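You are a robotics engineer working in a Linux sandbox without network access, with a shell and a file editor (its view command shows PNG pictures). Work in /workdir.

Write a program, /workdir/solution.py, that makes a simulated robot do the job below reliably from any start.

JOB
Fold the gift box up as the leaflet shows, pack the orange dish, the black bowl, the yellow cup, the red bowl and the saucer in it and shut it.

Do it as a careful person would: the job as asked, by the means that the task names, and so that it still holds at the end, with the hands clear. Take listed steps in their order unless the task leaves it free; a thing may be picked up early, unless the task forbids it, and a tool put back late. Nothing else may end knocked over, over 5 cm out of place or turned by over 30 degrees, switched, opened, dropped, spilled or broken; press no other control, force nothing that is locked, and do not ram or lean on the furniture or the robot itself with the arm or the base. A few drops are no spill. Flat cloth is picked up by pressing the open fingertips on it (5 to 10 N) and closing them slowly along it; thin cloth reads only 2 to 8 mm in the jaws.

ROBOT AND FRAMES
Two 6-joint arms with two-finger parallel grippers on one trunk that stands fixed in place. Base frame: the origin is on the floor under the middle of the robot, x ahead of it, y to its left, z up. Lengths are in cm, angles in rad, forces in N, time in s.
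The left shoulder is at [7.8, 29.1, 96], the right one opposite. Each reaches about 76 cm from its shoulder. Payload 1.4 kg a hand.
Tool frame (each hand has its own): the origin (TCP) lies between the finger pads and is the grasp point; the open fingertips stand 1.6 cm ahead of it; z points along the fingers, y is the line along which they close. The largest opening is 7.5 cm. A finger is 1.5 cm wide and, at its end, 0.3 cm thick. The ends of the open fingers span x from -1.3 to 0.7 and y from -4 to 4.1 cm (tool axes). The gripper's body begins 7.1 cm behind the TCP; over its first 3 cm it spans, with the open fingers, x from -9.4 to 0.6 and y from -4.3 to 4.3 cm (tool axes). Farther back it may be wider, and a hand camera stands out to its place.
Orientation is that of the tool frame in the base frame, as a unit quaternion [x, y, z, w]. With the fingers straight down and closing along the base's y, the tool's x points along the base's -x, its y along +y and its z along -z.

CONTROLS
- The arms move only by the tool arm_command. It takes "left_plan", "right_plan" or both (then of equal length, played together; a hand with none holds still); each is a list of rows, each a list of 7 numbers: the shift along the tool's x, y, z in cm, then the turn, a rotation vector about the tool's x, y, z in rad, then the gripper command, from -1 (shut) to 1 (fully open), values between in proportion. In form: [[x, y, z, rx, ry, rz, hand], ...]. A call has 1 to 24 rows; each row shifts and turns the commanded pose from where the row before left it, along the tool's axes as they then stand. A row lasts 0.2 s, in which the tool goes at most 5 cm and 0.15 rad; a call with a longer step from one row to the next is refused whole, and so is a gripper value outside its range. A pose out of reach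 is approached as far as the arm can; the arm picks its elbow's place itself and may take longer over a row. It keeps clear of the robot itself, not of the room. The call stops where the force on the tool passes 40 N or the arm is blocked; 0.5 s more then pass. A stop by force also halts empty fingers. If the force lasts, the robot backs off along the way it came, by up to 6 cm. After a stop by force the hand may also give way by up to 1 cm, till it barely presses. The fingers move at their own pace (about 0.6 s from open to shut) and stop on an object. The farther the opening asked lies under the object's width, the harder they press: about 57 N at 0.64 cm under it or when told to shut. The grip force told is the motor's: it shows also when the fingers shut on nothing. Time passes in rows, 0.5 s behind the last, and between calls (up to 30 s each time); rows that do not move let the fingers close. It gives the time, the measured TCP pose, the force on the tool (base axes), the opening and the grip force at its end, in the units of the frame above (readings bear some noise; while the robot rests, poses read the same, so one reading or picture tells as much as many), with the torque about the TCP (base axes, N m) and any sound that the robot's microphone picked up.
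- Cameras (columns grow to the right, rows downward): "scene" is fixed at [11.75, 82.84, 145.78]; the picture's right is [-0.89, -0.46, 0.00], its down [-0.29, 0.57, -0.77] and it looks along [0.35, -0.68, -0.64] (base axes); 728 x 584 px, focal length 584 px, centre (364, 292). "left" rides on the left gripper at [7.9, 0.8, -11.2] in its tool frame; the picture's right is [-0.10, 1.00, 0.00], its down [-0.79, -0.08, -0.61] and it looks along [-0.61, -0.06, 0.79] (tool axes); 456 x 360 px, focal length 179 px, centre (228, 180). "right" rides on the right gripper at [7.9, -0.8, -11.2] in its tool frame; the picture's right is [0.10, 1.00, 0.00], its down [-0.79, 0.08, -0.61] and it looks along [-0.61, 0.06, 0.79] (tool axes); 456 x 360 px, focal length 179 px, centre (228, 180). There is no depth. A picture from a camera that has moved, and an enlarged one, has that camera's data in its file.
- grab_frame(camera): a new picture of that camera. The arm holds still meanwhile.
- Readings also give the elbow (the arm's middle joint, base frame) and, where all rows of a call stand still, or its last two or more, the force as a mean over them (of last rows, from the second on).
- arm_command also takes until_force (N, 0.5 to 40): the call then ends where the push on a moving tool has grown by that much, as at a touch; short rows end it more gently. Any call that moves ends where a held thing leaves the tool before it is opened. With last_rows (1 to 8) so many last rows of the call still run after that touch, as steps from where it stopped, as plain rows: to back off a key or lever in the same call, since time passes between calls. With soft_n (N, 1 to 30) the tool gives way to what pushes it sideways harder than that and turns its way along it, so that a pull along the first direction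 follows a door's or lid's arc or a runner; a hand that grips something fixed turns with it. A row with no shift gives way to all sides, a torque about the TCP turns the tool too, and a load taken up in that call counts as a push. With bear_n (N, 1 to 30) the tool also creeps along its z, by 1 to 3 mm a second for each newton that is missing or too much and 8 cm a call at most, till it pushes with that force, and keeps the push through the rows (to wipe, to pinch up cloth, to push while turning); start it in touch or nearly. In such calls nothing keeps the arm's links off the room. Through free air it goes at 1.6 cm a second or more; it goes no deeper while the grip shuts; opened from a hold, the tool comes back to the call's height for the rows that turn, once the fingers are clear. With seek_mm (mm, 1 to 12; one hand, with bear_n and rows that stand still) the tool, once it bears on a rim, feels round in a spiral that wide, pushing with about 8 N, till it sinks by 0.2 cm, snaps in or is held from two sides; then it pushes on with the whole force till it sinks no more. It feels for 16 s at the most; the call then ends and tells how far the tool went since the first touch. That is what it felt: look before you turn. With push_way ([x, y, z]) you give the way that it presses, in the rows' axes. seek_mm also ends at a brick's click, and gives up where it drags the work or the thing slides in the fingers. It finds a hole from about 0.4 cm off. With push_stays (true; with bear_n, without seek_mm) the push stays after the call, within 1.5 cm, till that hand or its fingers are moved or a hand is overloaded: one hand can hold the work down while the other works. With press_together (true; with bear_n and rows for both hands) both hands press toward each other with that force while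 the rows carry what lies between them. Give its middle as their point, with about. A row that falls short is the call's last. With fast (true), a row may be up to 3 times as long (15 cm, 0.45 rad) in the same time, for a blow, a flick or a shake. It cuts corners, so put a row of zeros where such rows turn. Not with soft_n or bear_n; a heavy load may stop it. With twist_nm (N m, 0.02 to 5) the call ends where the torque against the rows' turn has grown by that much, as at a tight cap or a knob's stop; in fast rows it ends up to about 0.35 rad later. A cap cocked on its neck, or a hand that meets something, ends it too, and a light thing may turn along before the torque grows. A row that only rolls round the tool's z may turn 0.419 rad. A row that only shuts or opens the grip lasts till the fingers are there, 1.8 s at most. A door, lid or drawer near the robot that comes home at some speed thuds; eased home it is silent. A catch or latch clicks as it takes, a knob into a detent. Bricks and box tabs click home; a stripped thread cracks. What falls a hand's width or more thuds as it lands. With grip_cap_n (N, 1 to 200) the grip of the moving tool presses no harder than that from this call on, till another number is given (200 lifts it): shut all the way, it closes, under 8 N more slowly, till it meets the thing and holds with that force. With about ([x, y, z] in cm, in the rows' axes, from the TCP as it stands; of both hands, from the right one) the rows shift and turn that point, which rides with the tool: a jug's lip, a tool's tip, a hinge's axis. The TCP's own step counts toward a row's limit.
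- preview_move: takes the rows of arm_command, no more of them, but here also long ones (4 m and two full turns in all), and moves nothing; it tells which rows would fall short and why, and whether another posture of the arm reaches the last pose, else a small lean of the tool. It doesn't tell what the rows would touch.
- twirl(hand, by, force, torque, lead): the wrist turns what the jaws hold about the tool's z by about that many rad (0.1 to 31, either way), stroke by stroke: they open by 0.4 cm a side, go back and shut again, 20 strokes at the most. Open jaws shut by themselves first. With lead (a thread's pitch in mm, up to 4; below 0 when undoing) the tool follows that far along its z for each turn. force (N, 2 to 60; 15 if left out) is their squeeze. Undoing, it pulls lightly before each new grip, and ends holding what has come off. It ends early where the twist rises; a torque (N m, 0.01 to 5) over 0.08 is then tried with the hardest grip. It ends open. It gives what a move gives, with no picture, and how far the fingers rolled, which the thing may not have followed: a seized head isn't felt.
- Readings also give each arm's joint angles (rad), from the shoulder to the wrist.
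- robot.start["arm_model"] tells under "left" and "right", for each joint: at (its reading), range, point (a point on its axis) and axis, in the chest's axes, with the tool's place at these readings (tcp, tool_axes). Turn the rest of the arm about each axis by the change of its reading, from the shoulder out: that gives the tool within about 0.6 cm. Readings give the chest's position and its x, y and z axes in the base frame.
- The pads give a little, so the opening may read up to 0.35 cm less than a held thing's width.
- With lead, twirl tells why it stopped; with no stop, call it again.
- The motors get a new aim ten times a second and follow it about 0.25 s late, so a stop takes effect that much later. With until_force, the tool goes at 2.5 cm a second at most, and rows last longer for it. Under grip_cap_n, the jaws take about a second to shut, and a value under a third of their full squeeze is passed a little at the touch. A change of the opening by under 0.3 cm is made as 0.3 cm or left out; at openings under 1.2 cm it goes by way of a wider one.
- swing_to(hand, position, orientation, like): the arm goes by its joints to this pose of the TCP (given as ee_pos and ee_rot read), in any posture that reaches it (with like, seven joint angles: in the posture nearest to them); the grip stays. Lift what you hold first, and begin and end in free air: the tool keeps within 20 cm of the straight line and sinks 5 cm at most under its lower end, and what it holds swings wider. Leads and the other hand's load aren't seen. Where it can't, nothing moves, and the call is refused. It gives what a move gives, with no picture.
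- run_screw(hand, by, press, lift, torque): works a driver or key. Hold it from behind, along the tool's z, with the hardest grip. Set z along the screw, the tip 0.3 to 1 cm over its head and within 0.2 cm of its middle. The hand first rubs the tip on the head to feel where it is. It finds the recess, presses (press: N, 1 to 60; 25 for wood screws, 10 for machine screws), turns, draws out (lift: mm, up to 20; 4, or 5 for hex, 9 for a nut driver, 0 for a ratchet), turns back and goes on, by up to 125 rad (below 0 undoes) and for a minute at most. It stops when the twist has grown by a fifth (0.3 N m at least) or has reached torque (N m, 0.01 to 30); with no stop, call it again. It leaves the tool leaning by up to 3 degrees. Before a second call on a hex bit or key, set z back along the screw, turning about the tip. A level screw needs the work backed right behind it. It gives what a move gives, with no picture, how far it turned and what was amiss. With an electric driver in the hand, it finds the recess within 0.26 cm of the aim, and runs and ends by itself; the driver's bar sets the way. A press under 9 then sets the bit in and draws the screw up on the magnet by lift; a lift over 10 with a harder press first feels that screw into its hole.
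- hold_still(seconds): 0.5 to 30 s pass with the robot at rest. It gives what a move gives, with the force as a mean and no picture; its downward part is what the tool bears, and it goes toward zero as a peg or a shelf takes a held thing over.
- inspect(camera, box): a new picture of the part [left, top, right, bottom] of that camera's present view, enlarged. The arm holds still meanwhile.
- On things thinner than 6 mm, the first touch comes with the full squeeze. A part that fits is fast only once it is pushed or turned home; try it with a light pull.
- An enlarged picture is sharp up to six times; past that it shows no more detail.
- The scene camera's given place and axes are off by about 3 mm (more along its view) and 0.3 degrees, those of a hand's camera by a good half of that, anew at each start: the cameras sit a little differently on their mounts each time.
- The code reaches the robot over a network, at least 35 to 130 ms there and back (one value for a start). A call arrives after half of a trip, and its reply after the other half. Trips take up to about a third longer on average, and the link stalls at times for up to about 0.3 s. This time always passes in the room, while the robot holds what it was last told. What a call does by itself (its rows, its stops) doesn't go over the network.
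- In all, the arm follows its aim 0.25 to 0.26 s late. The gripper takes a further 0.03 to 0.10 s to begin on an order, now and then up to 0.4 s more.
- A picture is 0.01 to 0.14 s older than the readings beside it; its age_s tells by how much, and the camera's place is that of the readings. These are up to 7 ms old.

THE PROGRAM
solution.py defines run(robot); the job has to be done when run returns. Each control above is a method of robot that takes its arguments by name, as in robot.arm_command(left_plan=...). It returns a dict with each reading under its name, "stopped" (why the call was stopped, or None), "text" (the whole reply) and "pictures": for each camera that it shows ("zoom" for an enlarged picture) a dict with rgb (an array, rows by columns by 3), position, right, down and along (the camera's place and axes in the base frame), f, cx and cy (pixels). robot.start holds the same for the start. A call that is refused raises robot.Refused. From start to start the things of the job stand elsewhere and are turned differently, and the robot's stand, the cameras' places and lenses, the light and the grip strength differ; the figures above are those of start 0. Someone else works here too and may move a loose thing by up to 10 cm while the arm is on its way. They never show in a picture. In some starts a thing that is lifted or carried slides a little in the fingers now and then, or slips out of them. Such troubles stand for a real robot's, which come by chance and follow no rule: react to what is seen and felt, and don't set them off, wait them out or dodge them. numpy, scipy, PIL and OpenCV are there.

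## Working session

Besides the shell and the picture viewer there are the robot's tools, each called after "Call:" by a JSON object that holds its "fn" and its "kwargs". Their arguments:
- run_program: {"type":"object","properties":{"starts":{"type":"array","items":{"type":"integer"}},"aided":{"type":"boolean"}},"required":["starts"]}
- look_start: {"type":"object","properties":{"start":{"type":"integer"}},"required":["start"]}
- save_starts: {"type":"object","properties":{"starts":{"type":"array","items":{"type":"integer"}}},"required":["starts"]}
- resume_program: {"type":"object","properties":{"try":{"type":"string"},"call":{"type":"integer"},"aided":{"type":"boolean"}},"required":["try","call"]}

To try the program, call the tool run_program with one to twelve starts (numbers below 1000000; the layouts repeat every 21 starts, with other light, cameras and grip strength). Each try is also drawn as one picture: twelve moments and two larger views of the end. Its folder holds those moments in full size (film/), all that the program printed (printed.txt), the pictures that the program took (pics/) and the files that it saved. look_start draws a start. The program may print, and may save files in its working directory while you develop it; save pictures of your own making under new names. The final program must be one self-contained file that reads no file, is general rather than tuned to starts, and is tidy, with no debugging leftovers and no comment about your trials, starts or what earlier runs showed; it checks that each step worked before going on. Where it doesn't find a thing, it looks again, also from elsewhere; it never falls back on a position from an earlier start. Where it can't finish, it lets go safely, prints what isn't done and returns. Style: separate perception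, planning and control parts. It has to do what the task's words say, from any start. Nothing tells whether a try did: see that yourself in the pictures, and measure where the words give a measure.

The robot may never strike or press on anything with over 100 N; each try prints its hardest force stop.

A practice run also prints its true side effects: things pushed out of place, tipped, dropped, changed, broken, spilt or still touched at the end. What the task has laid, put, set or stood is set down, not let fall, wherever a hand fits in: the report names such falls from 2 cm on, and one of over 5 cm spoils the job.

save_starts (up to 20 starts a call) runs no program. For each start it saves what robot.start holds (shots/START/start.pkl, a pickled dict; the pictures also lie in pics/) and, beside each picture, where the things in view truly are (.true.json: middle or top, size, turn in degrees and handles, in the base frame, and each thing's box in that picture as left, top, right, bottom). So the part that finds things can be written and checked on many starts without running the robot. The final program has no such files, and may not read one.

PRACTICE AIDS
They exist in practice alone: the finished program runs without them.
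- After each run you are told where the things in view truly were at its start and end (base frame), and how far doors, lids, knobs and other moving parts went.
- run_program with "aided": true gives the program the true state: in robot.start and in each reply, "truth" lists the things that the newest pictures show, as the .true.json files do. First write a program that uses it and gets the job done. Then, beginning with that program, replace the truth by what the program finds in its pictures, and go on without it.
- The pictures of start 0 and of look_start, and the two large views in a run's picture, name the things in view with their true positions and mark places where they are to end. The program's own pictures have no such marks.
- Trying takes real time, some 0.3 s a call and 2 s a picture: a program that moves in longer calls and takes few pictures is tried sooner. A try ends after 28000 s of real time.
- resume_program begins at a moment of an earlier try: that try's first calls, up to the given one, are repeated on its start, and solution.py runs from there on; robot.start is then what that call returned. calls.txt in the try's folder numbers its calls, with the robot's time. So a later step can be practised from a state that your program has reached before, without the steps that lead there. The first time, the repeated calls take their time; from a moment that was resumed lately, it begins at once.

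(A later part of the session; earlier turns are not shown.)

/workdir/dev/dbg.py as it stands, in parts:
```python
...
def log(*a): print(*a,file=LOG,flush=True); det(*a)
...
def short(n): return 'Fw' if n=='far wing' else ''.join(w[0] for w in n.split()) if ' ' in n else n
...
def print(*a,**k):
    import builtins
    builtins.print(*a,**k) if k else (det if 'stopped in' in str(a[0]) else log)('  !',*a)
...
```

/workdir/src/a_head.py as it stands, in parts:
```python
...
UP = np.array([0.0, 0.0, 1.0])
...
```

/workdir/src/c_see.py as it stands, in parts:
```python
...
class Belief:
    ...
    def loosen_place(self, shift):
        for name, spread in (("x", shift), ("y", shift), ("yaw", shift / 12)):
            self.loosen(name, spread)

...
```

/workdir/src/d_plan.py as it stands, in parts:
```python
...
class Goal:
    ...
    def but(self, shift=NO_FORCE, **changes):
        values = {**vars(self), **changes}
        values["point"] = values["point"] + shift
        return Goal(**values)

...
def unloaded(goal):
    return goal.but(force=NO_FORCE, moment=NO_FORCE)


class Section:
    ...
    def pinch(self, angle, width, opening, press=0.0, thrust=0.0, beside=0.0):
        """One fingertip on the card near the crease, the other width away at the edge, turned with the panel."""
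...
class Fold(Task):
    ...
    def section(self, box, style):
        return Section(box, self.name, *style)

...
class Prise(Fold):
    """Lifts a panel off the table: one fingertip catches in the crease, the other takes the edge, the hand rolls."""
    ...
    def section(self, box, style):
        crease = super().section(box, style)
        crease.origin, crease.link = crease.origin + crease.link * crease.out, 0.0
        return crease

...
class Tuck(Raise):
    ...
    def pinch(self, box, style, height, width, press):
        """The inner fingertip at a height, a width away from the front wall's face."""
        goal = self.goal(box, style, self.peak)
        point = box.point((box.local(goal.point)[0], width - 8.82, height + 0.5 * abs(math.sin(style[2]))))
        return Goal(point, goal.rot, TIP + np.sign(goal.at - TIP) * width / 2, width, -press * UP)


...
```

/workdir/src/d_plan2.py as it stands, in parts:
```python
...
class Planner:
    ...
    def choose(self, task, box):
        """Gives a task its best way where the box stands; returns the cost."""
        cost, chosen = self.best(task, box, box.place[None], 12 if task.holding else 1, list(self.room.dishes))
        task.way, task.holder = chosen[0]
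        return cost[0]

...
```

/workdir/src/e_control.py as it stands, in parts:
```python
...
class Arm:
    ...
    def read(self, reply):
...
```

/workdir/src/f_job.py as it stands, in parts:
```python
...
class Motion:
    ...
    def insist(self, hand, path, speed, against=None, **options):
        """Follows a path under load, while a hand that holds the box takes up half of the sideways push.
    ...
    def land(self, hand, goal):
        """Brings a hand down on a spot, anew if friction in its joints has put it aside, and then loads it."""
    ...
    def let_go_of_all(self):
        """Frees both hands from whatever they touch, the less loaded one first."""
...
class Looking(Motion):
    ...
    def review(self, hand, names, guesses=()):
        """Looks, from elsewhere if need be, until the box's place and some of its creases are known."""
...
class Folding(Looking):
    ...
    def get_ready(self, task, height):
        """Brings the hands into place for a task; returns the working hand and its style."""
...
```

```bash
cd /workdir; cat src/c_see2.py; cat dev/dbg.py; cat dev/mk.sh dev/l.sh dev/d.sh dev/v.sh; cat tmp/x1.py tmp/x2.py
```

```text
# ======================================================================================
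# Perception: the table, the leaflet and the dishes
# ======================================================================================

KINDS = ["table", "card", *DISHES]
KIND_COLOUR = np.array([(-0.08, -0.22, 0), (0.22, -0.35, 0.07)] + [d.colour for d in DISHES.values()], np.float32)
KIND_SPREAD = np.array([(0.045, 0.045, 0.4), (0.06, 0.06, 0.4)] + [d.spread for d in DISHES.values()], np.float32)


def colour_kinds(view):
    """What each pixel's colour is most like, once the cast and the light on table and card are taken out."""
    colour = np.dstack([chroma(view.log), view.log.mean(2)])
    spots = view.on_level(np.dstack(np.meshgrid(*map(np.arange, view.hidden.shape[::-1]))), TABLE)
    ground = (view.hidden == 0) & (np.abs(spots[..., 0] - 45) < 28) & (np.abs(spots[..., 1]) < 58)
    for tolerance in (0.16, 0.1, 0.08):
        off = colour[..., None, :2] - KIND_COLOUR[:2, :2]
        distance = np.linalg.norm(off, axis=-1)
        alike = ground[..., None] & (distance < tolerance)
        if alike.sum() > 500:
            colour[..., :2] -= np.median(off[alike], 0)
    weight = alike.any(-1).astype(np.float32)
    overall = np.average(colour[..., 2], weights=weight + 1e-6)
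    light, weight = (cv2.GaussianBlur(image, (0, 0), 14) for image in (weight * colour[..., 2], weight))
    colour[..., 2] -= (light + 0.02 * overall) / (weight + 0.02)
    misfit = (((colour[..., None, :] - KIND_COLOUR) / KIND_SPREAD) ** 2).sum(-1) + 2 * np.log(KIND_SPREAD).sum(1)
    return misfit.argmin(-1).astype(np.int16)


def level_grid(middle, half, step):
    xs, ys = (np.arange(middle[k] - half[k], middle[k] + half[k], step) for k in (0, 1))
    return np.dstack(np.broadcast_arrays(xs[:, None], ys, middle[2]))


def kinds_on_grid(view, kinds, grid):
    """The kind that the picture shows at each point of a grid; -1 where it shows none."""
    seen = view.shows(grid.reshape(-1, 3)).reshape(grid.shape[:2])
    return np.where(seen, cv2.remap(kinds, view.project(grid)[0].astype(np.float32), None, cv2.INTER_NEAREST), -1)


def centroid(pixels):
    moments = cv2.moments(cv2.convexHull(pixels.astype(np.float32)))
    return vec(moments["m10"], moments["m01"]) / max(moments["m00"], 1e-6)


def find_dish(view, kinds, dish, around, half):
    """The middle of a dish's foot, searched for on the level of a point, and how well (0 to 1) it is seen."""
    step, rim = 0.3, 16
    grid = level_grid(around + 0.85 * dish.height * UP, np.add(half, rim * step), step)
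    shown, own = kinds_on_grid(view, kinds, grid), KINDS.index(dish.name)
    offsets = np.arange(-rim, rim + 1) * step
    beyond = np.hypot(offsets[:, None], offsets) - dish.radius
    disc, ring = (mask.astype(np.float32) / mask.sum() for mask in (beyond < -0.15, np.abs(beyond - 1.3) < 0.5))
    clutter = np.select([shown == own, shown > KINDS.index("card"), shown < 0], [2.0, 1.0, 0.45])
    scores = cv2.filter2D(1.0 * (shown == own), -1, disc) - cv2.filter2D(clutter, -1, ring)
    scores = scores[rim:-rim, rim:-rim]
    centre = grid[rim:-rim, rim:-rim].reshape(-1, 3)[scores.argmax()] - 0.85 * dish.height * UP
    pixels = np.argwhere(cv2.medianBlur(np.uint8((kinds == own) & (view.hidden == 0)), 3))[:, ::-1]
    for _ in range(3):
        halo = cv2.convexHull(view.project(centre + dish.points * vec(1.25, 1.25, 1))[0].astype(np.float32))
        blob = pixels[inside(halo[:, 0], pixels)]
        if len(blob) > 20 and view.shows(centre + dish.points).all():
            found, modelled = view.on_level([centroid(blob), centroid(view.project(centre + dish.points)[0])],
                                            centre[2] + dish.height)
            centre = centre + found - modelled
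    return centre, float(scores.max())


class Room:
    """The table's outline, the leaflet that stands on it and the dishes that lie about."""

    STEP = 0.5
    GRID = level_grid(vec(55, 0, TABLE), (50, 85), STEP)
    SURE = 0.6

    def __init__(self):
        self.bare, self.seen = np.zeros((2, *self.GRID.shape[:2]))      # counts of pictures
        self.outline = self.leaflet = None
        self.dishes = {}

    def survey(self, views, box):
        """Maps the table and the leaflet."""
        for view in views:
            shown = kinds_on_grid(view, colour_kinds(view), self.GRID)
            self.seen += shown >= 0
            self.bare += shown == KINDS.index("table")
        to_card = cKDTree(card_points(box)[:, :2]).query(self.GRID[..., :2], distance_upper_bound=5)[0]
        table = cv2.morphologyEx(np.uint8(self.bare > 0.3 * self.seen), cv2.MORPH_OPEN, np.ones((5, 5))) > 0
        labels = cv2.connectedComponents(np.uint8(table | (to_card < 4)))[1]
        table &= labels == labels.flat[to_card.argmin()]
        if table.sum() > 1000:
            self.outline = ConvexHull(self.GRID[table][:, :2]).equations
            self.leaflet = self.find_leaflet(to_card < 1.2)

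    def find_leaflet(self, under_card):
        """The leaflet's foot is a line with open table before and beside it, and none to be seen behind it."""
        evidence = np.where(under_card | (self.bare > 0), 1, np.where(self.seen > 0, -1, 0)).astype(np.float32)
        evidence *= self.table_margin(self.GRID) > 0
        offsets = level_grid(vec(0, 0, 0), (26.01, 26.01), self.STEP)
        found = []
        for yaw in np.arange(-40, 41, 2) * DEG:
            behind, beside = np.moveaxis(offsets @ rz(yaw), -1, 0)[:2]
            beside = np.abs(beside) - Leaflet.WIDTH / 2
            template = np.where((behind > 0) & (beside < 0), -1.0, 1.0) * (np.abs(behind) < 4) * (beside < 4)
            scores = cv2.filter2D(evidence, -1, template.astype(np.float32))
            found.append((scores.max(), *self.GRID.reshape(-1, 3)[scores.argmax(), :2], yaw))
        return Leaflet(*max(found)[1:])

    def find_dishes(self, views, names):
        """Notes where dishes lie, each from the best of some pictures; returns the names of those that are seen.

        A dish that was seen before is looked for near that place, another one all over the table.
        """
        for view in views:
            view.hide(self.leaflet.hull, 0.3)
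        kinds, found = [colour_kinds(view) for view in views], []
        for name in names:
            area = (self.dishes[name], (13, 13)) if name in self.dishes else (vec(48, 0, TABLE), (36, 68))
            sightings = [find_dish(view, kind, DISHES[name], *area) for view, kind in zip(views, kinds)]
            sightings = [row for row in sightings if row[1] > self.SURE and self.table_margin(row[0]) > 0]
            if sightings:
                self.dishes[name] = max(sightings, key=lambda row: row[1])[0]
                found.append(name)
        return found

    def table_margin(self, points):
        return -(points[..., :2] @ self.outline[:, :2].T + self.outline[:, 2]).max(-1)

    def leaflet_distance(self, points):
        return self.leaflet.distance(points) if self.leaflet else np.full(points.shape[:-1], math.inf)

    def dish_distance(self, name, points):
        dish, local = DISHES[name], points - self.dishes[name]
        return np.hypot(np.maximum(np.linalg.norm(local[..., :2], axis=-1) - dish.radius, 0),
                        np.maximum(local[..., 2] - dish.height, 0))

import pickle, traceback, base64, time, json, zlib, sys, types
np.set_printoptions(precision=2, suppress=True, linewidth=200)
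LOG=open('log.txt','w'); DET=open('detail.txt','w')
def det(*a): print(*a,file=DET,flush=True)
def log(*a): print(*a,file=LOG,flush=True); det(*a)
D=math.degrees; RAD=math.radians
def overlay(box,view):
    z=2 if view.rgb.shape[1]<500 else 1.25
    im=cv2.resize(view.rgb,None,fx=z,fy=z,interpolation=cv2.INTER_CUBIC).copy()
    index,points,across,miss,w=match_rims(box,view,3)
    for p,m,ww in zip(view.project(points)[0],miss,w):
        cv2.circle(im,tuple(((p+.5)*z*4).astype(int).tolist()),5,(0,255,0) if ww>.2 and abs(m)<1.5*(1 if z==2 else 2) else (255,0,0),-1,cv2.LINE_AA,2)
    return im
class Spy:
    def __init__(s,robot,n): s.r=robot; s.n=n; s.start=robot.start; s.Refused=robot.Refused; s.truth={}; s.fresh={}; s.t=0; s.upd(robot.start)
    def upd(s,r):
        if r.get('truth'):
            s.fresh={t['name']:t for t in r['truth']}; s.truth.update(s.fresh)
        s.t=r.get('t',s.t)
    def __getattr__(s,name):
        def f(**k):
            s.n+=1
            r=getattr(s.r,name)(**k); s.upd(r)
            if r.get('stopped'): (det if 'left the tool' in r['stopped'] else log)('  ',s.n,'STOP',r['stopped'][11:62])
            for l in r['text'].split('\n'):
                if any(w in l for w in('click','heard','short','thud')) and name!='preview_move': log('  ',s.n,'TXT',l.replace('out of reach, approached as far as the arm can','SHORT')[:130])
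            return r
        return f
def tname(n): return 'gift box '+n.replace('near','left').replace('far','right').replace('wing','lid wing').replace('flap','lid flap')
def short(n): return 'Fw' if n=='far wing' else ''.join(w[0] for w in n.split()) if ' ' in n else n
def state_line(rig,names=None,truth=None):
    b=rig.box; T=truth or rig.robot.fresh; t=T.get('gift box'); out=[]
    for n in NAMES[1:]:
        now=T.get(tname(n),{}).get('now'); a=D(b.angles[n])
        if (names is None and abs(a)>3 and not 83<a<93) or n in (names or ()) or (now is not None and abs(now-a)>(5 if names is None else 7)):
            out.append(f"{short(n)} {a:.0f}"+(f"±{D(rig.belief.spread(n)):.0f}" if rig.belief.spread(n)>.04 else '')+(f"/{now:.0f}" if now is not None else ''))
    return f"{b.x:.0f},{b.y:.0f},{D(b.yaw):.0f}"+(f"(e{math.hypot(t['centre'][0]-b.x,t['centre'][1]-b.y):.1f})"+(f" tilt{t['tilt']}" if t['tilt']>2 else '') if t else '')+' '+' '.join(out)
def show(rig,hand,goal):
    a=rig.arms[hand]; b=rig.box; at=goal.at
    det(f"   {rig.robot.n} {hand[0]} at",b.local(a.point(at)).round(1),'goal',b.local(goal.point).round(1),'drot',np.degrees(b.rot.T@rotvec_of(a.pose()[1]@goal.rot.T)).round(),'F',(b.rot.T@a.load(at)).round(),'o',a.opening,a.squeeze,rig.devs[hand].split(']')[1])
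def freeze(job):
    r=job.rig.robot; job.rig.robot=None; pic=job.rig.scene_picture; job.rig.scene_picture={**pic,'rgb':np.zeros_like(pic['rgb'])}
    try: return pickle.dumps((r.n,r.truth,job))
    finally: job.rig.robot=r; job.rig.scene_picture=pic
_m=sys.modules.setdefault('sol',types.ModuleType('sol'))
for _k,_v in list(globals().items()):
    if isinstance(_v,type) and _v.__module__==Job.__module__: setattr(_m,_k,_v)
for _k,_v in vars(_m).items():
    if isinstance(_v,type): _v.__module__='sol'
def mark(job,tag=''):
    open(f's{job.rig.robot.n}.pkl','wb').write(zlib.compress(freeze(job)))
    if tag: log('MARK',job.rig.robot.n,tag)
def tfold(rig,n): return RAD(rig.robot.truth[tname(n)]['now'])
_update=Belief.update
def update(self,view,*a,**k):
    rig=JOB.rig; before=(self.mean.copy(),self.cov.copy()); ok=_update(self,view,*a,**k); f=self.last_fit
    d={k:v for k,v in vars(view).items() if k not in('log','rgb')}
    open(f'v{rig.robot.n:04d}.pkl','wb').write(zlib.compress(pickle.dumps((before,d,cv2.imencode('.png',view.rgb)[1],rig.robot.fresh,self.mean,self.locked,self.contents))))
    det(f" {rig.robot.n} {'look' if ok else 'NOFIT'} {'scene' if view.rgb.shape[1]>500 else 'hand'} sh{f.share:.2f}/{f.matched}/{f.surprise:.0f}",state_line(rig))
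    if not ok: NOFIT.append(rig.robot.n)
    cv2.imwrite(f'o{rig.robot.n:04d}.jpg',overlay(rig.box,view)[...,::-1],[1,85])
    return ok
NOFIT=[]
Belief.update=update
_spot=Packing.spot_dish
def spot(self,hand,name,around,half):
    view=self.rig.view(hand); centre,score=find_dish(view,colour_kinds(view),DISHES[name],around,(half,half)); t=self.rig.robot.fresh.get(name)
    det(f' {self.rig.robot.n} spot {name} {score:.2f}',centre.round(1),t and (t['centre'],t.get('tilt')))
    im=cv2.resize(view.rgb,None,fx=2,fy=2,interpolation=cv2.INTER_CUBIC)
    for p in view.project(centre+DISHES[name].points)[0]: cv2.circle(im,tuple(((p+.5)*8).astype(int).tolist()),5,(0,255,0),-1,cv2.LINE_AA,2)
    cv2.imwrite(f'o{self.rig.robot.n:04d}.jpg',im[...,::-1],[1,85])
    return centre if score>0.45 else None
Packing.spot_dish=spot
_move=Rig.move
def move(self,goals,speed=10.0,free=False,**k):
    _move(self,goals,speed,free,**k)
    if not free:
        for h in goals: show(self,h,goals[h][-1])
Rig.move=move
_play=Rig.play
def play(self,plans,**k):
    n0=self.robot.n; ends={h:self.arms[h].aim_pose for h in plans}
    def dev(h,pose): a=self.arms[h]; return f"{h[0]} dev {(pose[0]-a.read_pose[0]).round(1)} {np.linalg.norm(pose[0]-a.read_pose[0]):.1f} {np.linalg.norm(rotvec_of(pose[1]@a.read_pose[1].T)):.2f} W{np.linalg.norm(a.wrench[:3]):.0f}"
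    try: _play(self,plans,**k)
    except Setback as e:
        if 'stopped in row' in str(e) and 'left the' not in str(e):
            row=int(str(e).split()[3])+24*(self.robot.n-n0-1)
            for h,rows in plans.items():
                t,R=ends[h]
                for r in rows[row:][::-1]: R=R@turn(r[3:6]).T; t=t-R@vec(*r[:3])
                log('     ',dev(h,(t,R)),row,len(rows))
        raise
    self.devs={h:dev(h,ends[h]) for h in plans}
Rig.play=play
def print(*a,**k):
    import builtins
    builtins.print(*a,**k) if k else (det if 'stopped in' in str(a[0]) else log)('  !',*a)
_carry_out=Job.carry_out
def carry_out(self,task):
    r=self.rig.robot; mark(self); w=task.way; n,t=r.n,r.t; NOFIT.clear()
    head=f"{n} {type(task).__name__} {short(task.name)} {w.hand[0]}({','.join(f'{x:.1f}' for x in w.style if np.ndim(x)==0)})"
    det('##',head,task.holder and task.holder.style)
    try: _carry_out(self,task)
    finally:
        extra=''
        if task.name in DISHES:
            c=self.box.point(self.belief.contents[task.name]) if task.name in self.belief.contents else self.room.dishes.get(task.name); T=r.truth.get(task.name)
            extra=f" {'in' if task.name in self.belief.contents else 'at'} {None if c is None else self.box.local(c).round(1)} want {np.round(w.style[0][:2],1)}"+(f" true {self.box.local(T['centre']).round(1)} tilt {T.get('tilt')}" if T else '')
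        names=FRONT if isinstance(task,(Raise,Break,Seat)) else ['back wall','lid'] if isinstance(task,(Lift,Push)) else [task.name]
        log(head,f'{r.t-t:.0f}s',state_line(self.rig,names),extra,f'nofit{sorted(set(NOFIT))}' if NOFIT else '')
Job.carry_out=carry_out
def peek(job,tag,hand,names=('front wall','wall top','inner wall'),cams=('scene',)):
    f={}
    for c in (*cams,hand): job.rig.call('grab_frame',camera=c); f.update(job.rig.robot.fresh)
    a=job.arms[hand]; b=job.box; t=f.get('gift box',{})
    log(f"  {job.rig.robot.n} t{job.rig.robot.t:.0f} {tag}",' '.join(f"{short(n)} {f[tname(n)]['now']:.0f}" for n in names if tname(n) in f),t.get('centre'),t.get('yaw'),t.get('tilt'),f"S{a.squeeze:.0f} o{a.opening:.2f}",b.local(a.point(a.goal.at)).round(1),b.local(a.goal.point).round(1),(b.rot.T@a.load(a.goal.at)).round())
def main(job): job.work()
def run(robot):
    global JOB
    t0=time.time()
    try:
        if STATE:
            n,truth,JOB=pickle.loads(zlib.decompress(base64.b64decode(STATE))); JOB.rig.robot=Spy(robot,n); JOB.rig.robot.truth=truth
        else:
            JOB=Job(Spy(robot,0)); JOB.begin(); log('begin',state_line(JOB.rig),list(JOB.room.dishes))
        main(JOB)
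    except Exception: log(traceback.format_exc()[-500:])
    log(f'end {JOB.rig.robot.n} t{JOB.rig.robot.t:.0f} wall {time.time()-t0:.0f}')
#!/bin/bash
# usage: mk.sh body.py [run call]
cd /workdir
cat src/[a-y]_*.py dev/dbg.py > solution.py
if [ -n "$2" ]; then echo "STATE='$(base64 -w0 runs/$(printf %03d $2)_*$4/s$3.pkl)'" >> solution.py; else echo "STATE=None" >> solution.py; fi
cat $1 >> solution.py
python3 -m py_compile solution.py
#!/bin/bash
# usage: l.sh run [start]
cd /workdir; cat runs/$(printf %03d $1)_start${2:-*}/log.txt | sed -E 's/ +/ /g; s/\[ /[/g; s/\.( |\])/\1/g; s/, 74.[0-9]//; s/-0( |\])/0\1/g; s/\.0([,)])/\1/g' | cut -c1-${W:-170}
#!/bin/bash
# usage: d.sh run start from to
cd /workdir; awk -v a=$3 -v b=$4 '{n=$1+0; if($1=="##") n=$2+0; if(n>0||$1=="##") on=(n>=a&&n<=b); if(on) print}' runs/$(printf %03d $1)_start$2/detail.txt | sed -E 's/ +/ /g; s/\[ /[/g; s/\.( |\])/\1/g' | cut -c1-${W:-170}
#!/bin/bash
# usage: v.sh [cols] [from to | list]   (R=run number)
cd /workdir; if [ -n "$R" ]; then d=$(ls -d runs/$(printf %03d $R)_*); else d=$(ls -d runs/* | sort -V | tail -1); fi
sed -E "${Q:+s/ (fw|wt|iw|ns|nfe|nbe|fs|ffe|fbe) (8[3-9]|9[0-3])(±[0-9]+)?(\/[0-9]+)?//g}" $d/log.txt | cut -c1-230 | tail -${N:-70}
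python3 - $d ${1:-3} $2 <<'P'
import sys; sys.path.insert(0,'/workdir/dev')
from util import *
f=sorted(glob.glob(sys.argv[1]+'/o*.jpg')); num=lambda x:int(os.path.basename(x)[1:5])
if len(sys.argv)>3:
    a=sys.argv[3]
    f=[x for x in f if (int(a.split('-')[0])<=num(x)<=int(a.split('-')[1]) if '-' in a else num(x) in map(int,a.split(',')))]
ims=[]
for x in f[-24:]:
    im=np.array(Image.open(x).convert('RGB')); cv2.putText(im,os.path.basename(x)[1:-4],(5,40),0,1.3,(255,255,0),3); ims.append(im)
cols=int(sys.argv[2])
if ims: sheet(ims,cols,'/workdir/tmp/a.png',min(1.0,1500/cols/max(i.shape[1] for i in ims)))
P
def main(job):
    for press,shift,dyaw,op in ((6,(-6,0),0,7.0),(10,(0,-6),0,7.0),(10,(0,0),15,7.0),(15,(4,4),-15,7.0),(10,(-5,0),0,0.0)):
        box=job.box
        hand='left' if box.y>0 else 'right'
        def goal(b,p): return Goal(b.point((0,4,CARD)),b.rot@DOWN,TIP,op,-p*UP)
        job.rest(OTHER[hand]); job.travel(hand,goal(box,0).but(4*UP)); job.look(hand); box=job.box
        job.rig.settle(hand,goal(box,0).but(UP))
        job.insist(hand,[goal(box,0),goal(box,press)],4,dwell=1)
        end=box.place+vec(*shift,dyaw*DEG)
        peek(job,'before',hand,())
        job.insist(hand,[goal(box.placed(*p),press) for p in path_between(box.place,end)],5,dwell=1)
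        peek(job,f'press {press} want {(end-box.place)*vec(1,1,57.3)}',hand,())
        job.lift(hand,6)
        job.belief.loosen_place(3)
        job.review(hand,[])
        log('moved',(job.box.place-box.place)*vec(1,1,57.3))
def main(job):
    for name in ['near side','far side','inner wall','near wing','far wing','flap']:
        for k in range(1):
            task=Prise(name,job.box)
            c=job.planner.choose(task,job.box)
            if c==math.inf: log(name,'no way'); break
            pass
            job.carry_out(task)
            if job.box.fold(name)>12*DEG: break
_catch=Folding.catch
def catch(self,task,hand,style):
    n=self.rig.robot.n; c=_catch(self,task,hand,style); a=self.arms[hand]; log(f'   caught {self.rig.robot.n-n} calls S{a.squeeze:.0f} {a.opening-c.span:.2f}'); return c
Folding.catch=catch
```

```bash
cd /workdir; dev/l.sh 69 10; dev/d.sh 69 10 0 31; echo; dev/l.sh 69 1; dev/d.sh 69 1 45 71
```

```text
begin 40,-16,5(e0.2) ['orange dish', 'black bowl', 'yellow cup', 'red bowl', 'saucer']
 ! prise the near side: the fingertips don't catch
0 Prise ns r(0,1,0,0.8) 49s 40,-16,6(e0.3) ns -0±3/0 
 caught 6 calls S15 -0.51
32 Prise fs r(0,1,0,0.8) 30s 40,-16,5(e0.1) fs 21±2/21 
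 caught 4 calls S10 -0.55
46 Prise iw r(0,1,0,0.8) 32s 40,-16,6(e0.2) iw 5±3/14 
 caught 10 calls S11 -0.53
62 Prise nw l(3.2,1,0,0.8) 38s 39,-16,6(e0.2) nw 20±3/18 
 caught 4 calls S11 -0.54
80 Prise Fw l(0.4,-1,0,0.8) 29s 39,-16,7(e0.1) Fw 16/17 
 caught 5 calls S9 -0.59
94 Prise flap l(-3.5,-1,0,0.8) 21s 39,-16,6(e0.2) iw 5±3/14 flap 6±2/4 
end 105 t199 wall 155
## 0 Prise ns r(0.0,1.0,0.0,0.8) None
 4 look hand sh0.97/145/5 40,-16,5(e0.3) 
 7 r at [-8.1 -0.1 0.2] goal [-7.7 0 0.3] drot [-0 1 -0] F [1 0 -4] o 6.49 0.0 1.5 0.05 W7
 11 r at [-7.3 -0.1 0.2] goal [-7.4 0.1 0.3] drot [-0 0 -0] F [2 1 -9] o 6.49 0.1 2.0 0.07 W7
 13 r at [-7.6 -0 0.2] goal [-7.7 0.2 0.3] drot [-1 0 -0] F [1 1 -7] o 6.49 0.1 2.0 0.06 W10
 14 r at [-7.9 -0.1 0.1] goal [-7.7 0.2 0.3] drot [-1 1 -1] F [3 2 -24] o 6.48 0.0 5.5 0.18 W24
 15 r at [-8.7 -0.2 0.3] goal [-8.3 -0 0.3] drot [-0 1 -0] F [3 1 -20] o 4.47 6.0 3.4 0.12 W15
 16 r at [-8.3 -0.1 3.3] goal [-8.3 -0 3.3] drot [-0 -0 0] F [0 0 -0] o 6.07 0.0 0.6 0.01 W5
 17 look hand sh0.97/141/2 40,-16,5(e0.4) 
 19 r at [-7.9 -0.1 0.2] goal [-7.7 -0 0.3] drot [-0 1 0] F [1 1 -6] o 6.48 0.2 1.8 0.06 W6
 20 r at [-8 0 0.2] goal [-7.7 -0 0.3] drot [0 1 0] F [1 0 -21] o 6.49 1.2 6.3 0.23 W22
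 21 r at [-8.5 -0.1 0.2] goal [-8.3 -0 0.3] drot [0 1 -0] F [3 1 -23] o 4.51 9.7 3.8 0.14 W13
 22 r at [-8 0 3.5] goal [-8.3 -0 3.3] drot [0 0 -0] F [1 1 -5] o 5.98 0.0 0.6 0.01 W6
 23 look hand sh0.97/143/1 40,-16,6(e0.4) 
 26 r at [-8 0.1 0.2] goal [-7.7 -0 0.3] drot [0 1 -0] F [0 -0 -2] o 6.49 0.0 1.7 0.06 W8
 27 r at [-8.1 0 0.1] goal [-7.7 -0 0.3] drot [0 1 -0] F [3 1 -22] o 6.49 0.4 5.3 0.18 W20
 28 r at [-8.6 -0 0.2] goal [-8.3 -0 0.3] drot [0 0 -0] F [4 0 -20] o 4.52 10.0 3.2 0.12 W14
 29 r at [-8.4 -0.1 3.4] goal [-8.3 -0 3.3] drot [0 -0 0] F [0 0 -1] o 6.04 0.1 0.6 0.01 W4
 30 look hand sh0.97/142/0 40,-16,6(e0.3) 
 ! prise the near side: the fingertips don't catch

begin 47,8,-1(e0.3) ['orange dish', 'black bowl', 'yellow cup', 'red bowl', 'saucer']
 caught 5 calls S15 -0.43
0 Prise ns l(5.8,1,0,0.6) 30s 47,8,-1(e0.5) ns 13±3/11 
far side no way
 caught 22 calls S9 -0.60
12 Prise iw r(0,1,0.3,0.7) 58s 47,9,-2(e0.1) iw 5±3/12 
 ! prise the near wing: the fingertips don't catch
45 Prise nw l(1.4,1,0,0.7) 45s 47,9,-2(e0.1) nw -1±3/0 
far wing no way
 78 STOP row 5 (left hand): the force on the tool passed its
 l dev [-1.7 -2.1 -6.2] 6.8 0.09 W3 5 8
72 Prise flap l(0,-1,0,0.8) 14s 47,9,-2(e0.1) flap -0±3/0 
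end 80 t146 wall 113
 45 look hand sh0.98/306/6 47,9,-2(e0.1) iw 5±3/12 ns 11/11
## 45 Prise nw l(1.4,1.0,0.0,0.7) None
 48 look hand sh0.96/158/1 47,9,-2(e0.1) iw 5±3 ns 11/11
 50 l at [-7.4 23.4 0.4] goal [-7.3 23.4 0.3] drot [-0 0 -0] F [-0 -0 -2] o 5.64 0.1 1.9 0.06 W7
 51 l at [-7.3 23.4 0.4] goal [-7.3 23.4 0.3] drot [-0 -0 -0] F [2 0 -19] o 5.62 0.1 5.9 0.19 W21
 52 l at [-8.2 23.4 0.4] goal [-7.9 23.4 0.3] drot [-0 0 0] F [3 -0 -17] o 3.63 4.0 3.3 0.11 W14
 53 l at [-7.8 23.4 3.7] goal [-7.9 23.4 3.3] drot [0 -0 0] F [0 0 -1] o 5.21 0.1 0.5 0.01 W4
 54 look hand sh0.97/166/1 47,9,-1(e0.2) iw 5±3 ns 11/11
 56 l at [-7.4 23.3 0.4] goal [-7.3 23.4 0.3] drot [-0 0 -0] F [0 0 -3] o 5.59 0.1 1.9 0.06 W6
 57 l at [-7.5 23.3 0.4] goal [-7.3 23.4 0.3] drot [-0 0 -0] F [1 0 -19] o 5.58 0.0 6.2 0.20 W21
 58 l at [-8.1 23.3 0.4] goal [-7.9 23.4 0.3] drot [-0 0 -0] F [3 0 -20] o 3.74 7.6 3.5 0.11 W16
 59 l at [-7.7 23.5 3.5] goal [-7.9 23.4 3.3] drot [-0 -1 0] F [-1 -1 3] o 5.21 0.0 0.7 0.01 W2
 60 look hand sh0.97/166/1 47,9,-1(e0.2) iw 5±3 ns 11/11
 63 l at [-7.2 23.4 0.4] goal [-7.2 23.4 0.3] drot [0 -0 0] F [0 -0 -3] o 5.61 0.1 1.5 0.04 W9
 64 l at [-7.1 23.4 0.5] goal [-7.2 23.4 0.3] drot [0 -0 0] F [3 1 -22] o 5.58 0.0 5.6 0.17 W20
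 65 l at [-8.2 23.3 0.4] goal [-7.8 23.4 0.3] drot [-0 1 -0] F [3 0 -19] o 3.64 6.1 3.1 0.10 W16
 66 l at [-7.9 23.5 3.5] goal [-7.8 23.4 3.3] drot [0 -1 1] F [-0 -1 3] o 5.16 0.1 0.7 0.01 W3
 67 look hand sh0.97/164/0 47,9,-1(e0.1) iw 5±3 ns 11/11
 ! prise the near wing: the fingertips don't catch
 69 look hand sh0.97/192/0 47,9,-1(e0.1) iw 5±3 ns 11/11
 70 look scene sh0.99/309/2 47,9,-2(e0.1) iw 5±3 ns 11/11
45 Prise nw l(1.4,1.0,0.0,0.7) 45s 47,9,-2(e0.1) nw -1±3/0 
far wing no way
```

```bash
cd /workdir; cat > tmp/x3.py <<'E'
def landing(self, crease, gap, share, inner, outer, press, thrust):
    width = crease.span + (inner+outer) * gap - 0.15
    goal = crease.pinch(crease.rest, width, width - 0.1, press, (1 - gap) * thrust, outer*gap)
    return goal.but(moment=goal.moment - share * press * width * crease.axis)
def main(job):
    for name in ['near side','far side','near wing','flap']:
        task=Prise(name,job.box)
        c=job.planner.choose(task,job.box)
        if c==math.inf: continue
        hand,style=job.get_ready(task,4); arm=job.arms[hand]; out=[]
        for inner,outer,share,press,thrust in ((.6,1,.35,19,2),(1.1,1,.35,19,2),(1.1,1,.15,19,2),(1.1,1,.15,19,-2),(1.1,1,.15,12,2),(1.1,1,.0,14,0),(1.1,1,.35,19,2)):
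          try:
            crease=task.section(job.box,style); seated=crease.span-task.SEAT
            L=lambda gap:landing(task,crease,gap,share,inner,outer,press,thrust)
            job.land(hand,L(1.0))
            path=[L(g) for g in (.8,.6,.4,.2,0)]
            job.insist(hand,path+[path[-1].but(opening=seated-.33)],4,dwell=3,grip_cap_n=200)
            s=f'{arm.squeeze:.0f}/{arm.opening-crease.span:.2f}'
            job.insist(hand,[path[-1].but(opening=seated-.66)],4,dwell=3,grip_cap_n=200)
            s+=f'>{arm.squeeze:.0f}/{arm.opening-crease.span:.2f}'
            path=[path[-1].but(opening=seated+gap,force=-6*UP) for gap in (0,.4,.8,1.3)]
            job.insist(hand,path+[unloaded(path[-1]).but(3*UP)],6)
          except Setback as e:
            s='stop'; job.let_go_of_all(); job.get_ready(task,4)
          out.append(s)
          job.belief.loosen_place(.4); job.review(hand,[])
        log(short(name),hand[0],np.round(style,1),' '.join(out))
E
dev/mk.sh tmp/x3.py
```

```text
(no output)
```

Call:
{"fn": "run_program", "kwargs": {"starts": [1,10,7], "aided": true}}

```text
start 1: the program ran to its end; ended at 274 s after 180 calls; force stops 2, the hardest at 40 N; side effects: none; picture: runs/070_start1/film.png
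truly, at the start (base frame, cm): gift box middle [46.9, 8.1, 74.1], turned -1.0 degrees; orange dish middle [35.5, -24.7, 74.9], turned -146.0 degrees; gift box inside top [46.9, 8.3, 74.3], turned -1.0 degrees; black bowl middle [45.4, -35.2, 75.0], turned -136.0 degrees; yellow cup middle [57.2, -22.0, 75.1], turned -6.0 degrees; red bowl middle [43.4, 53.2, 75.0], turned -4.0 degrees; saucer middle [29.4, 41.1, 74.8], turned 9.0 degrees; gift box left back ear middle [36.4, 19.5, 74.1], turned to 0.0 degrees (shut 90.0, open 0.0); gift box left side middle [36.2, 8.4, 74.1], turned to -0.0 degrees (shut 90.0, open 0.0); gift box left lid wing middle [37.7, 30.6, 74.1], turned to 0.0 degrees (shut 90.0, open 0.0); gift box back wall middle [47.1, 19.4, 74.1], turned to -0.0 degrees (shut 90.0, open 0.0); gift box left front ear middle [35.9, -2.9, 74.1], turned to -0.0 degrees (shut 90.0, open 0.0); gift box lid middle [47.4, 30.1, 74.1], turned to 0.0 degrees (shut 90.0, open 0.0); gift box front wall middle [46.6, -3.1, 74.1], turned to -0.0 degrees (shut 90.0, open 0.0); gift box wall top middle [46.6, -6.0, 74.1], turned to -0.0 degrees (shut 90.0, open 0.0); gift box right back ear middle [57.8, 19.1, 74.1], turned to 0.0 degrees (shut 90.0, open 0.0)
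truly, at the end (base frame, cm): gift box middle [48.6, 4.1, 74.2], turned -6.0 degrees; orange dish middle [35.5, -24.7, 74.9], turned -146.0 degrees; gift box inside top [48.7, 4.3, 74.3], turned -6.0 degrees; black bowl middle [45.4, -35.2, 75.0], turned -136.0 degrees; yellow cup middle [57.2, -22.0, 75.1], turned -6.0 degrees; red bowl middle [43.4, 53.2, 75.0], turned -4.0 degrees; gift box lid flap middle [52.1, 36.1, 74.2], turned to 0.0 degrees (shut 90.0, open 0.0); gift box lid middle [51.0, 25.9, 74.1], turned to -0.0 degrees (shut 90.0, open 0.0); gift box left lid wing middle [41.4, 27.3, 74.2], turned to 1.1 degrees (shut 90.0, open 0.0); gift box right lid wing middle [60.7, 25.2, 74.2], turned to 0.5 degrees (shut 90.0, open 0.0); gift box back wall middle [49.8, 15.3, 74.1], turned to 0.0 degrees (shut 90.0, open 0.0); gift box left back ear middle [39.2, 16.4, 74.2], turned to 0.2 degrees (shut 90.0, open 0.0); gift box right back ear middle [60.5, 14.1, 74.2], turned to 0.2 degrees (shut 90.0, open 0.0); gift box left side middle [38.0, 5.3, 74.2], turned to 0.2 degrees (shut 90.0, open 0.0); gift box right side middle [59.3, 3.0, 74.2], turned to 0.7 degrees (shut 90.0, open 0.0); gift box leaflet middle [74.4, 3.9, 87.3], turned -84.0 degrees
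truly, parts that move: gift box left back ear turns from 90 (shut) to 0 (open) degrees: 0 at the start, 0 to 0.7 on the way, 0.2 at the end; gift box left side turns from 90 (shut) to 0 (open) degrees: -0 at the start, -0 to 1.6 on the way, 0.2 at the end; gift box left lid wing turns from 90 (shut) to 0 (open) degrees: 0 at the start, 0 to 1.4 on the way, 1.1 at the end; gift box back wall turns from 90 (shut) to 0 (open) degrees: -0 at the start, -0.6 to 0.3 on the way, 0 at the end; gift box left front ear turns from 90 (shut) to 0 (open) degrees: -0 at the start, -0 to 0.7 on the way, 0.4 at the end; gift box lid turns from 90 (shut) to 0 (open) degrees: 0 at the start, -0.3 to 0.5 on the way, -0 at the end; gift box front wall turns from 90 (shut) to 0 (open) degrees: -0 at the start, -0 to 0.6 on the way, 0.3 at the end; gift box wall top turns from 90 (shut) to 0 (open) degrees: -0 at the start, -0 to -0 on the way, -0 at the end

start 10: the program ran to its end; ended at 272 s after 195 calls; force stops 3, the hardest at 40 N; side effects: none; picture: runs/070_start10/film.png
truly, at the start (base frame, cm): gift box middle [40.1, -16.2, 74.1], turned 5.0 degrees; orange dish middle [41.8, -42.2, 74.9], turned -41.0 degrees; gift box inside top [40.1, -16.0, 74.3], turned 5.0 degrees; black bowl middle [30.1, -39.9, 75.0], turned -173.0 degrees; yellow cup middle [54.6, -53.0, 75.1], turned 9.0 degrees; red bowl middle [59.4, 13.5, 75.0], turned -95.0 degrees; saucer middle [48.7, 35.3, 74.8], turned -85.0 degrees; gift box lid flap middle [37.4, 15.9, 74.1], turned to 0.0 degrees (shut 90.0, open 0.0); gift box left front ear middle [30.4, -28.3, 74.1], turned to -0.0 degrees (shut 90.0, open 0.0); gift box left lid wing middle [28.6, 5.2, 74.1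], turned to 0.0 degrees (shut 90.0, open 0.0); gift box lid middle [38.3, 5.7, 74.1], turned to 0.0 degrees (shut 90.0, open 0.0); gift box inner wall middle [41.5, -33.1, 74.1], turned to -0.0 degrees (shut 90.0, open 0.0); gift box right lid wing middle [47.9, 6.8, 74.1], turned to 0.0 degrees (shut 90.0, open 0.0); gift box wall top middle [41.3, -30.3, 74.1], turned to -0.0 degrees (shut 90.0, open 0.0); gift box front wall middle [41.0, -27.4, 74.1], turned to -0.0 degrees (shut 90.0, open 0.0)
truly, at the end (base frame, cm): gift box middle [37.7, -18.5, 74.1], turned 4.0 degrees; orange dish middle [41.8, -42.2, 74.9], turned -41.0 degrees; gift box inside top [37.7, -18.3, 74.3], turned 4.0 degrees; black bowl middle [30.1, -39.9, 75.0], turned -173.0 degrees; yellow cup middle [54.6, -53.0, 75.1], turned 9.0 degrees; red bowl middle [59.4, 13.5, 75.0], turned -95.0 degrees; saucer middle [48.7, 35.3, 74.8], turned -85.0 degrees; gift box lid flap middle [35.3, 13.6, 74.2], turned to 0.5 degrees (shut 90.0, open 0.0); gift box lid middle [36.1, 3.4, 74.1], turned to -0.0 degrees (shut 90.0, open 0.0); gift box right lid wing middle [45.7, 4.4, 74.2], turned to 0.4 degrees (shut 90.0, open 0.0); gift box left lid wing middle [26.4, 3.0, 74.2], turned to 0.2 degrees (shut 90.0, open 0.0); gift box back wall middle [36.9, -7.3, 74.1], turned to 0.0 degrees (shut 90.0, open 0.0); gift box right back ear middle [47.6, -6.5, 74.2], turned to 0.5 degrees (shut 90.0, open 0.0); gift box left back ear middle [26.2, -8.2, 74.2], turned to 0.2 degrees (shut 90.0, open 0.0); gift box left front ear middle [27.9, -30.5, 74.2], turned to 0.3 degrees (shut 90.0, open 0.0); gift box inner wall middle [39.0, -35.4, 74.2], turned to -0.1 degrees (shut 90.0, open 0.0)
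truly, parts that move: gift box lid flap turns from 90 (shut) to 0 (open) degrees: 0 at the start, 0 to 1 on the way, 0.5 at the end; gift box left front ear turns from 90 (shut) to 0 (open) degrees: -0 at the start, -0 to 0.7 on the way, 0.3 at the end; gift box left lid wing turns from 90 (shut) to 0 (open) degrees: 0 at the start, 0 to 0.2 on the way, 0.2 at the end; gift box lid turns from 90 (shut) to 0 (open) degrees: 0 at the start, -0.2 to 0 on the way, -0 at the end; gift box inner wall turns from 90 (shut) to 0 (open) degrees: -0 at the start, -0.2 to -0 on the way, -0.1 at the end; gift box right lid wing turns from 90 (shut) to 0 (open) degrees: 0 at the start, 0 to 0.4 on the way, 0.4 at the end; gift box wall top turns from 90 (shut) to 0 (open) degrees: -0 at the start, -0.1 to -0 on the way, -0.1 at the end; gift box front wall turns from 90 (shut) to 0 (open) degrees: -0 at the start, -0 to 0.8 on the way, 0.5 at the end

start 7: the program ran to its end; ended at 284 s after 194 calls; force stops 0; side effects: none; picture: runs/070_start7/film.png
truly, at the start (base frame, cm): gift box middle [47.8, -10.0, 74.1], turned -12.0 degrees; orange dish middle [39.1, -42.6, 74.9], turned -115.0 degrees; gift box inside top [47.9, -9.9, 74.3], turned -12.0 degrees; black bowl middle [55.9, -36.4, 75.0], turned 75.0 degrees; yellow cup middle [67.1, -33.5, 75.1], turned -34.0 degrees; red bowl middle [43.3, 27.8, 75.0], turned -89.0 degrees; saucer middle [57.6, 35.1, 74.8], turned 13.0 degrees; gift box left back ear middle [39.7, 3.1, 74.1], turned to 0.0 degrees (shut 90.0, open 0.0); gift box left side middle [37.4, -7.8, 74.1], turned to -0.0 degrees (shut 90.0, open 0.0); gift box left lid wing middle [43.1, 13.8, 74.1], turned to 0.0 degrees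 (shut 90.0, open 0.0); gift box back wall middle [50.2, 0.9, 74.1], turned to -0.0 degrees (shut 90.0, open 0.0); gift box lid middle [52.4, 11.4, 74.1], turned to 0.0 degrees (shut 90.0, open 0.0); gift box left front ear middle [35.0, -18.8, 74.1], turned to -0.0 degrees (shut 90.0, open 0.0); gift box inner wall middle [44.3, -26.6, 74.1], turned to -0.0 degrees (shut 90.0, open 0.0); gift box lid flap middle [54.6, 21.4, 74.1], turned to 0.0 degrees (shut 90.0, open 0.0); gift box wall top middle [44.9, -23.8, 74.1], turned to -0.0 degrees (shut 90.0, open 0.0)
truly, at the end (base frame, cm): gift box middle [50.0, -12.7, 74.1], turned -11.0 degrees; orange dish middle [39.1, -42.6, 74.9], turned -115.0 degrees; gift box inside top [50.0, -12.5, 74.3], turned -11.0 degrees; black bowl middle [55.9, -36.4, 75.0], turned 75.0 degrees; yellow cup middle [67.1, -33.5, 75.1], turned -34.0 degrees; red bowl middle [43.3, 27.8, 75.0], turned -89.0 degrees; saucer middle [57.6, 35.1, 74.8], turned 13.0 degrees; gift box lid flap middle [56.3, 18.8, 74.2], turned to 0.0 degrees (shut 90.0, open 0.0); gift box lid middle [54.3, 8.8, 74.1], turned to -0.0 degrees (shut 90.0, open 0.0); gift box left lid wing middle [44.8, 11.0, 74.2], turned to 0.9 degrees (shut 90.0, open 0.0); gift box right lid wing middle [63.8, 7.2, 74.2], turned to 0.7 degrees (shut 90.0, open 0.0); gift box back wall middle [52.2, -1.7, 74.1], turned to 0.0 degrees (shut 90.0, open 0.0); gift box left back ear middle [41.7, 0.4, 74.2], turned to 0.2 degrees (shut 90.0, open 0.0); gift box right back ear middle [62.7, -3.8, 74.2], turned to 0.1 degrees (shut 90.0, open 0.0); gift box leaflet middle [79.2, 4.8, 87.3], turned -92.0 degrees; gift box left side middle [39.5, -10.6, 74.2], turned to 0.2 degrees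 (shut 90.0, open 0.0)
truly, parts that move: gift box left back ear turns from 90 (shut) to 0 (open) degrees: 0 at the start, 0 to 0.6 on the way, 0.2 at the end; gift box left side turns from 90 (shut) to 0 (open) degrees: -0 at the start, -0 to 1.4 on the way, 0.2 at the end; gift box left lid wing turns from 90 (shut) to 0 (open) degrees: 0 at the start, 0 to 1.8 on the way, 0.9 at the end; gift box back wall turns from 90 (shut) to 0 (open) degrees: -0 at the start, -0.3 to 0.2 on the way, 0 at the end; gift box lid turns from 90 (shut) to 0 (open) degrees: 0 at the start, -0.3 to 0.3 on the way, -0 at the end; gift box left front ear turns from 90 (shut) to 0 (open) degrees: -0 at the start, -0 to 0.5 on the way, 0.1 at the end; gift box inner wall turns from 90 (shut) to 0 (open) degrees: -0 at the start, -0.1 to -0 on the way, -0 at the end; gift box lid flap turns from 90 (shut) to 0 (open) degrees: 0 at the start, -0.1 to 1.4 on the way, 0 at the end
```

```bash
cd /workdir; dev/l.sh 70
```

```text
begin 47,8,-1(e0.3) ['orange dish', 'black bowl', 'yellow cup', 'red bowl', 'saucer']
ns l [5.8 1 0 0.6] 12/-0.49>15/-0.75 10/-0.50>16/-0.80 13/-0.49>14/-0.80 6/-0.58>20/-0.68 2/-0.73>10/-0.82 10/-0.52>10/-0.82 12/-0.52>15/-0.73
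 61 STOP row 2 (left hand): the force on the tool passed its
 l dev [-1.8 1.1 -3.1] 3.8 0.10 W1 2 4
nw l [-0.4 -1 0 0.6] stop 12/-0.51>20/-0.67 10/-0.56>20/-0.69 8/-0.60>16/-0.73 6/-0.66>14/-0.78 6/-0.64>15/-0.73 11/-0.54>20/-0.67
 143 STOP row 5 (left hand): the force on the tool passed its
 l dev [-1.8 -1.6 -6.1] 6.5 0.10 W4 5 9
flap l [-3.6 -1 0 0.8] 19/-0.41>15/-1.13 11/-0.55>16/-0.73 stop 11/-0.56>15/-0.76 7/-0.64>8/-0.86 10/-0.58>12/-0.81 7/-0.62>15/-0.73
end 180 t273 wall 222
begin 40,-16,5(e0.2) ['orange dish', 'black bowl', 'yellow cup', 'red bowl', 'saucer']
 68 STOP row 5 (right hand): the force on the tool passed it
 r dev [-2 -2.9 -2 ] 4.0 0.15 W1 5 9
ns r [0 1 0 0.8] 7/-0.63>15/-0.75 6/-0.60>13/-0.85 8/-0.56>16/-0.73 6/-0.60>7/-0.95 4/-0.70>6/-1.01 5/-0.60>12/-0.90 stop
 112 STOP row 4 (right hand): the force on the tool passed it
 r dev [-1.6 0.6 -6 ] 6.2 0.09 W3 4 9
fs r [0 1 0 0.8] 14/-0.45>12/-0.82 13/-0.46>6/-0.95 10/-0.51>15/-0.84 stop 8/-0.61>6/-1.01 6/-0.67>4/-0.97 3/-0.67>16/-0.79
 191 STOP row 6 (left hand): the force on the tool passed its
 l dev [-1.4 1.3 -2.4] 3.0 0.06 W1 6 9
flap l [0 -1 0 0.8] 8/-0.65>17/-0.76 3/-0.71>11/-0.92 8/-0.61>8/-0.87 8/-0.54>12/-0.85 2/-0.66>6/-0.95 3/-0.66>9/-0.90 stop
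end 195 t272 wall 221
begin 48,-10,-12(e0.3) ['orange dish', 'black bowl', 'yellow cup', 'red bowl', 'saucer']
ns r [0 -1 -0.3 0.8] 14/-0.45>12/-0.86 6/-0.59>13/-0.86 3/-0.73>14/-0.80 7/-0.61>8/-0.98 4/-0.63>8/-0.91 3/-0.70>11/-0.91 4/-0.66>14/-0.82
nw l [3.2 -1 0 0.5] 4/-0.69>18/-0.78 10/-0.53>18/-0.74 7/-0.60>6/-0.99 10/-0.60>13/-0.87 3/-0.71>13/-0.78 4/-0.69>13/-0.87 6/-0.57>15/-0.85
flap l [-3.6 -1 -0.2 0.8] 10/-0.52>10/-0.85 10/-0.57>10/-0.89 6/-0.62>11/-0.94 6/-0.66>13/-0.85 8/-0.59>5/-1.03 6/-0.59>6/-0.98 9/-0.64>10/-0.87
end 194 t284 wall 230
```

```bash
cd /workdir; cat tmp/p1.py; python3 - <<'E'
import pickle,sys
sys.path.insert(0,'/workdir/dev')
print(open('/workdir/dev/util.py').read()[:1500])
E
```

```text
exec(open('dev/off.py').read())
rooms=pickle.load(open('tmp/rooms.pkl','rb'))
def sim(n,verbose):
    room,box=rooms[n]; box=Box(*box.place); pl=Planner(room); t0=time.time(); pl.pick_first_side(box); out=[]
    for i in range(70):
        t1=time.time()
        try: task=pl.plan(box)
        except Failed as e: out.append(f'FAILED {e}'); break
        if task is None: break
        w=task.way; c=pl.rate(w,box.place[None],np.arange(1))[1]
        if verbose: print(i,task,w.hand,[np.round(x,2).tolist() for x in w.style],round(float(w.cost),2),c.round(2),task.holder and (np.round(task.holder.style[0],1).tolist(),round(float(task.holder.cost),2)),f'{time.time()-t1:.1f}s',flush=True)
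        if isinstance(task,Carry): box=task.outcome(box).placed(*task.path[-1]); out.append(f'[{box.x:.0f},{box.y:.0f},{D(box.yaw):.0f}]')
        elif isinstance(task,Pack): box=box.copy(); box.contents[task.name]=w.style[0]; del room.dishes[task.name]; out.append(f'{task.name[0]}{c[0]:.1f}')
        elif isinstance(task,(Park,Draw)): room.dishes[task.name]=box.point(w.style[0]); out.append(f'{type(task).__name__} {task.name[:3]}{room.dishes[task.name][:2].round()}')
        else: box=task.outcome(box); out.append(f'{type(task).__name__[:2]}{c[0]:.1f}')
    print(n,rooms[n][1].place[:2].round(),' '.join(out),f'{time.time()-t0:.0f}s',flush=True)
for n in sys.argv[2:]: sim(int(n),sys.argv[1]=='v')
import json,glob,os,numpy as np,cv2
from PIL import Image
np.set_printoptions(precision=2, suppress=True, linewidth=200)
def last(): return sorted(glob.glob('/workdir/runs/*'))[-1]
def run(n): return glob.glob(f'/workdir/runs/{n:03d}_*')[0]
def load(path):
    c=json.load(open(path[:-4]+'.json'))
    c={k:(np.array(v) if isinstance(v,list) else v) for k,v in c.items()}
    c['rgb']=np.array(Image.open(path).convert('RGB'))
    return c
def proj(c,P):
    d=np.asarray(P,float)-c['position']
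    z=d@c['along']
    return np.stack([c['cx']+c['f']*(d@c['right'])/z,c['cy']+c['f']*(d@c['down'])/z],-1)
def sheet(ims,cols,out,scale=1.0):
    ims=[Image.open(i).convert('RGB') if isinstance(i,str) else (Image.fromarray(i) if isinstance(i,np.ndarray) else i) for i in ims]
    w=int(max(i.width for i in ims)*scale);h=int(max(i.height for i in ims)*scale)
    W=Image.new('RGB',(w*cols,h*((len(ims)+cols-1)//cols)))
    for k,im in enumerate(ims):
        s=min(w/im.width,h/im.height)
        W.paste(im.resize((int(im.width*s),int(im.height*s)),Image.LANCZOS),((k%cols)*w,(k//cols)*h))
    W.save(out)
```

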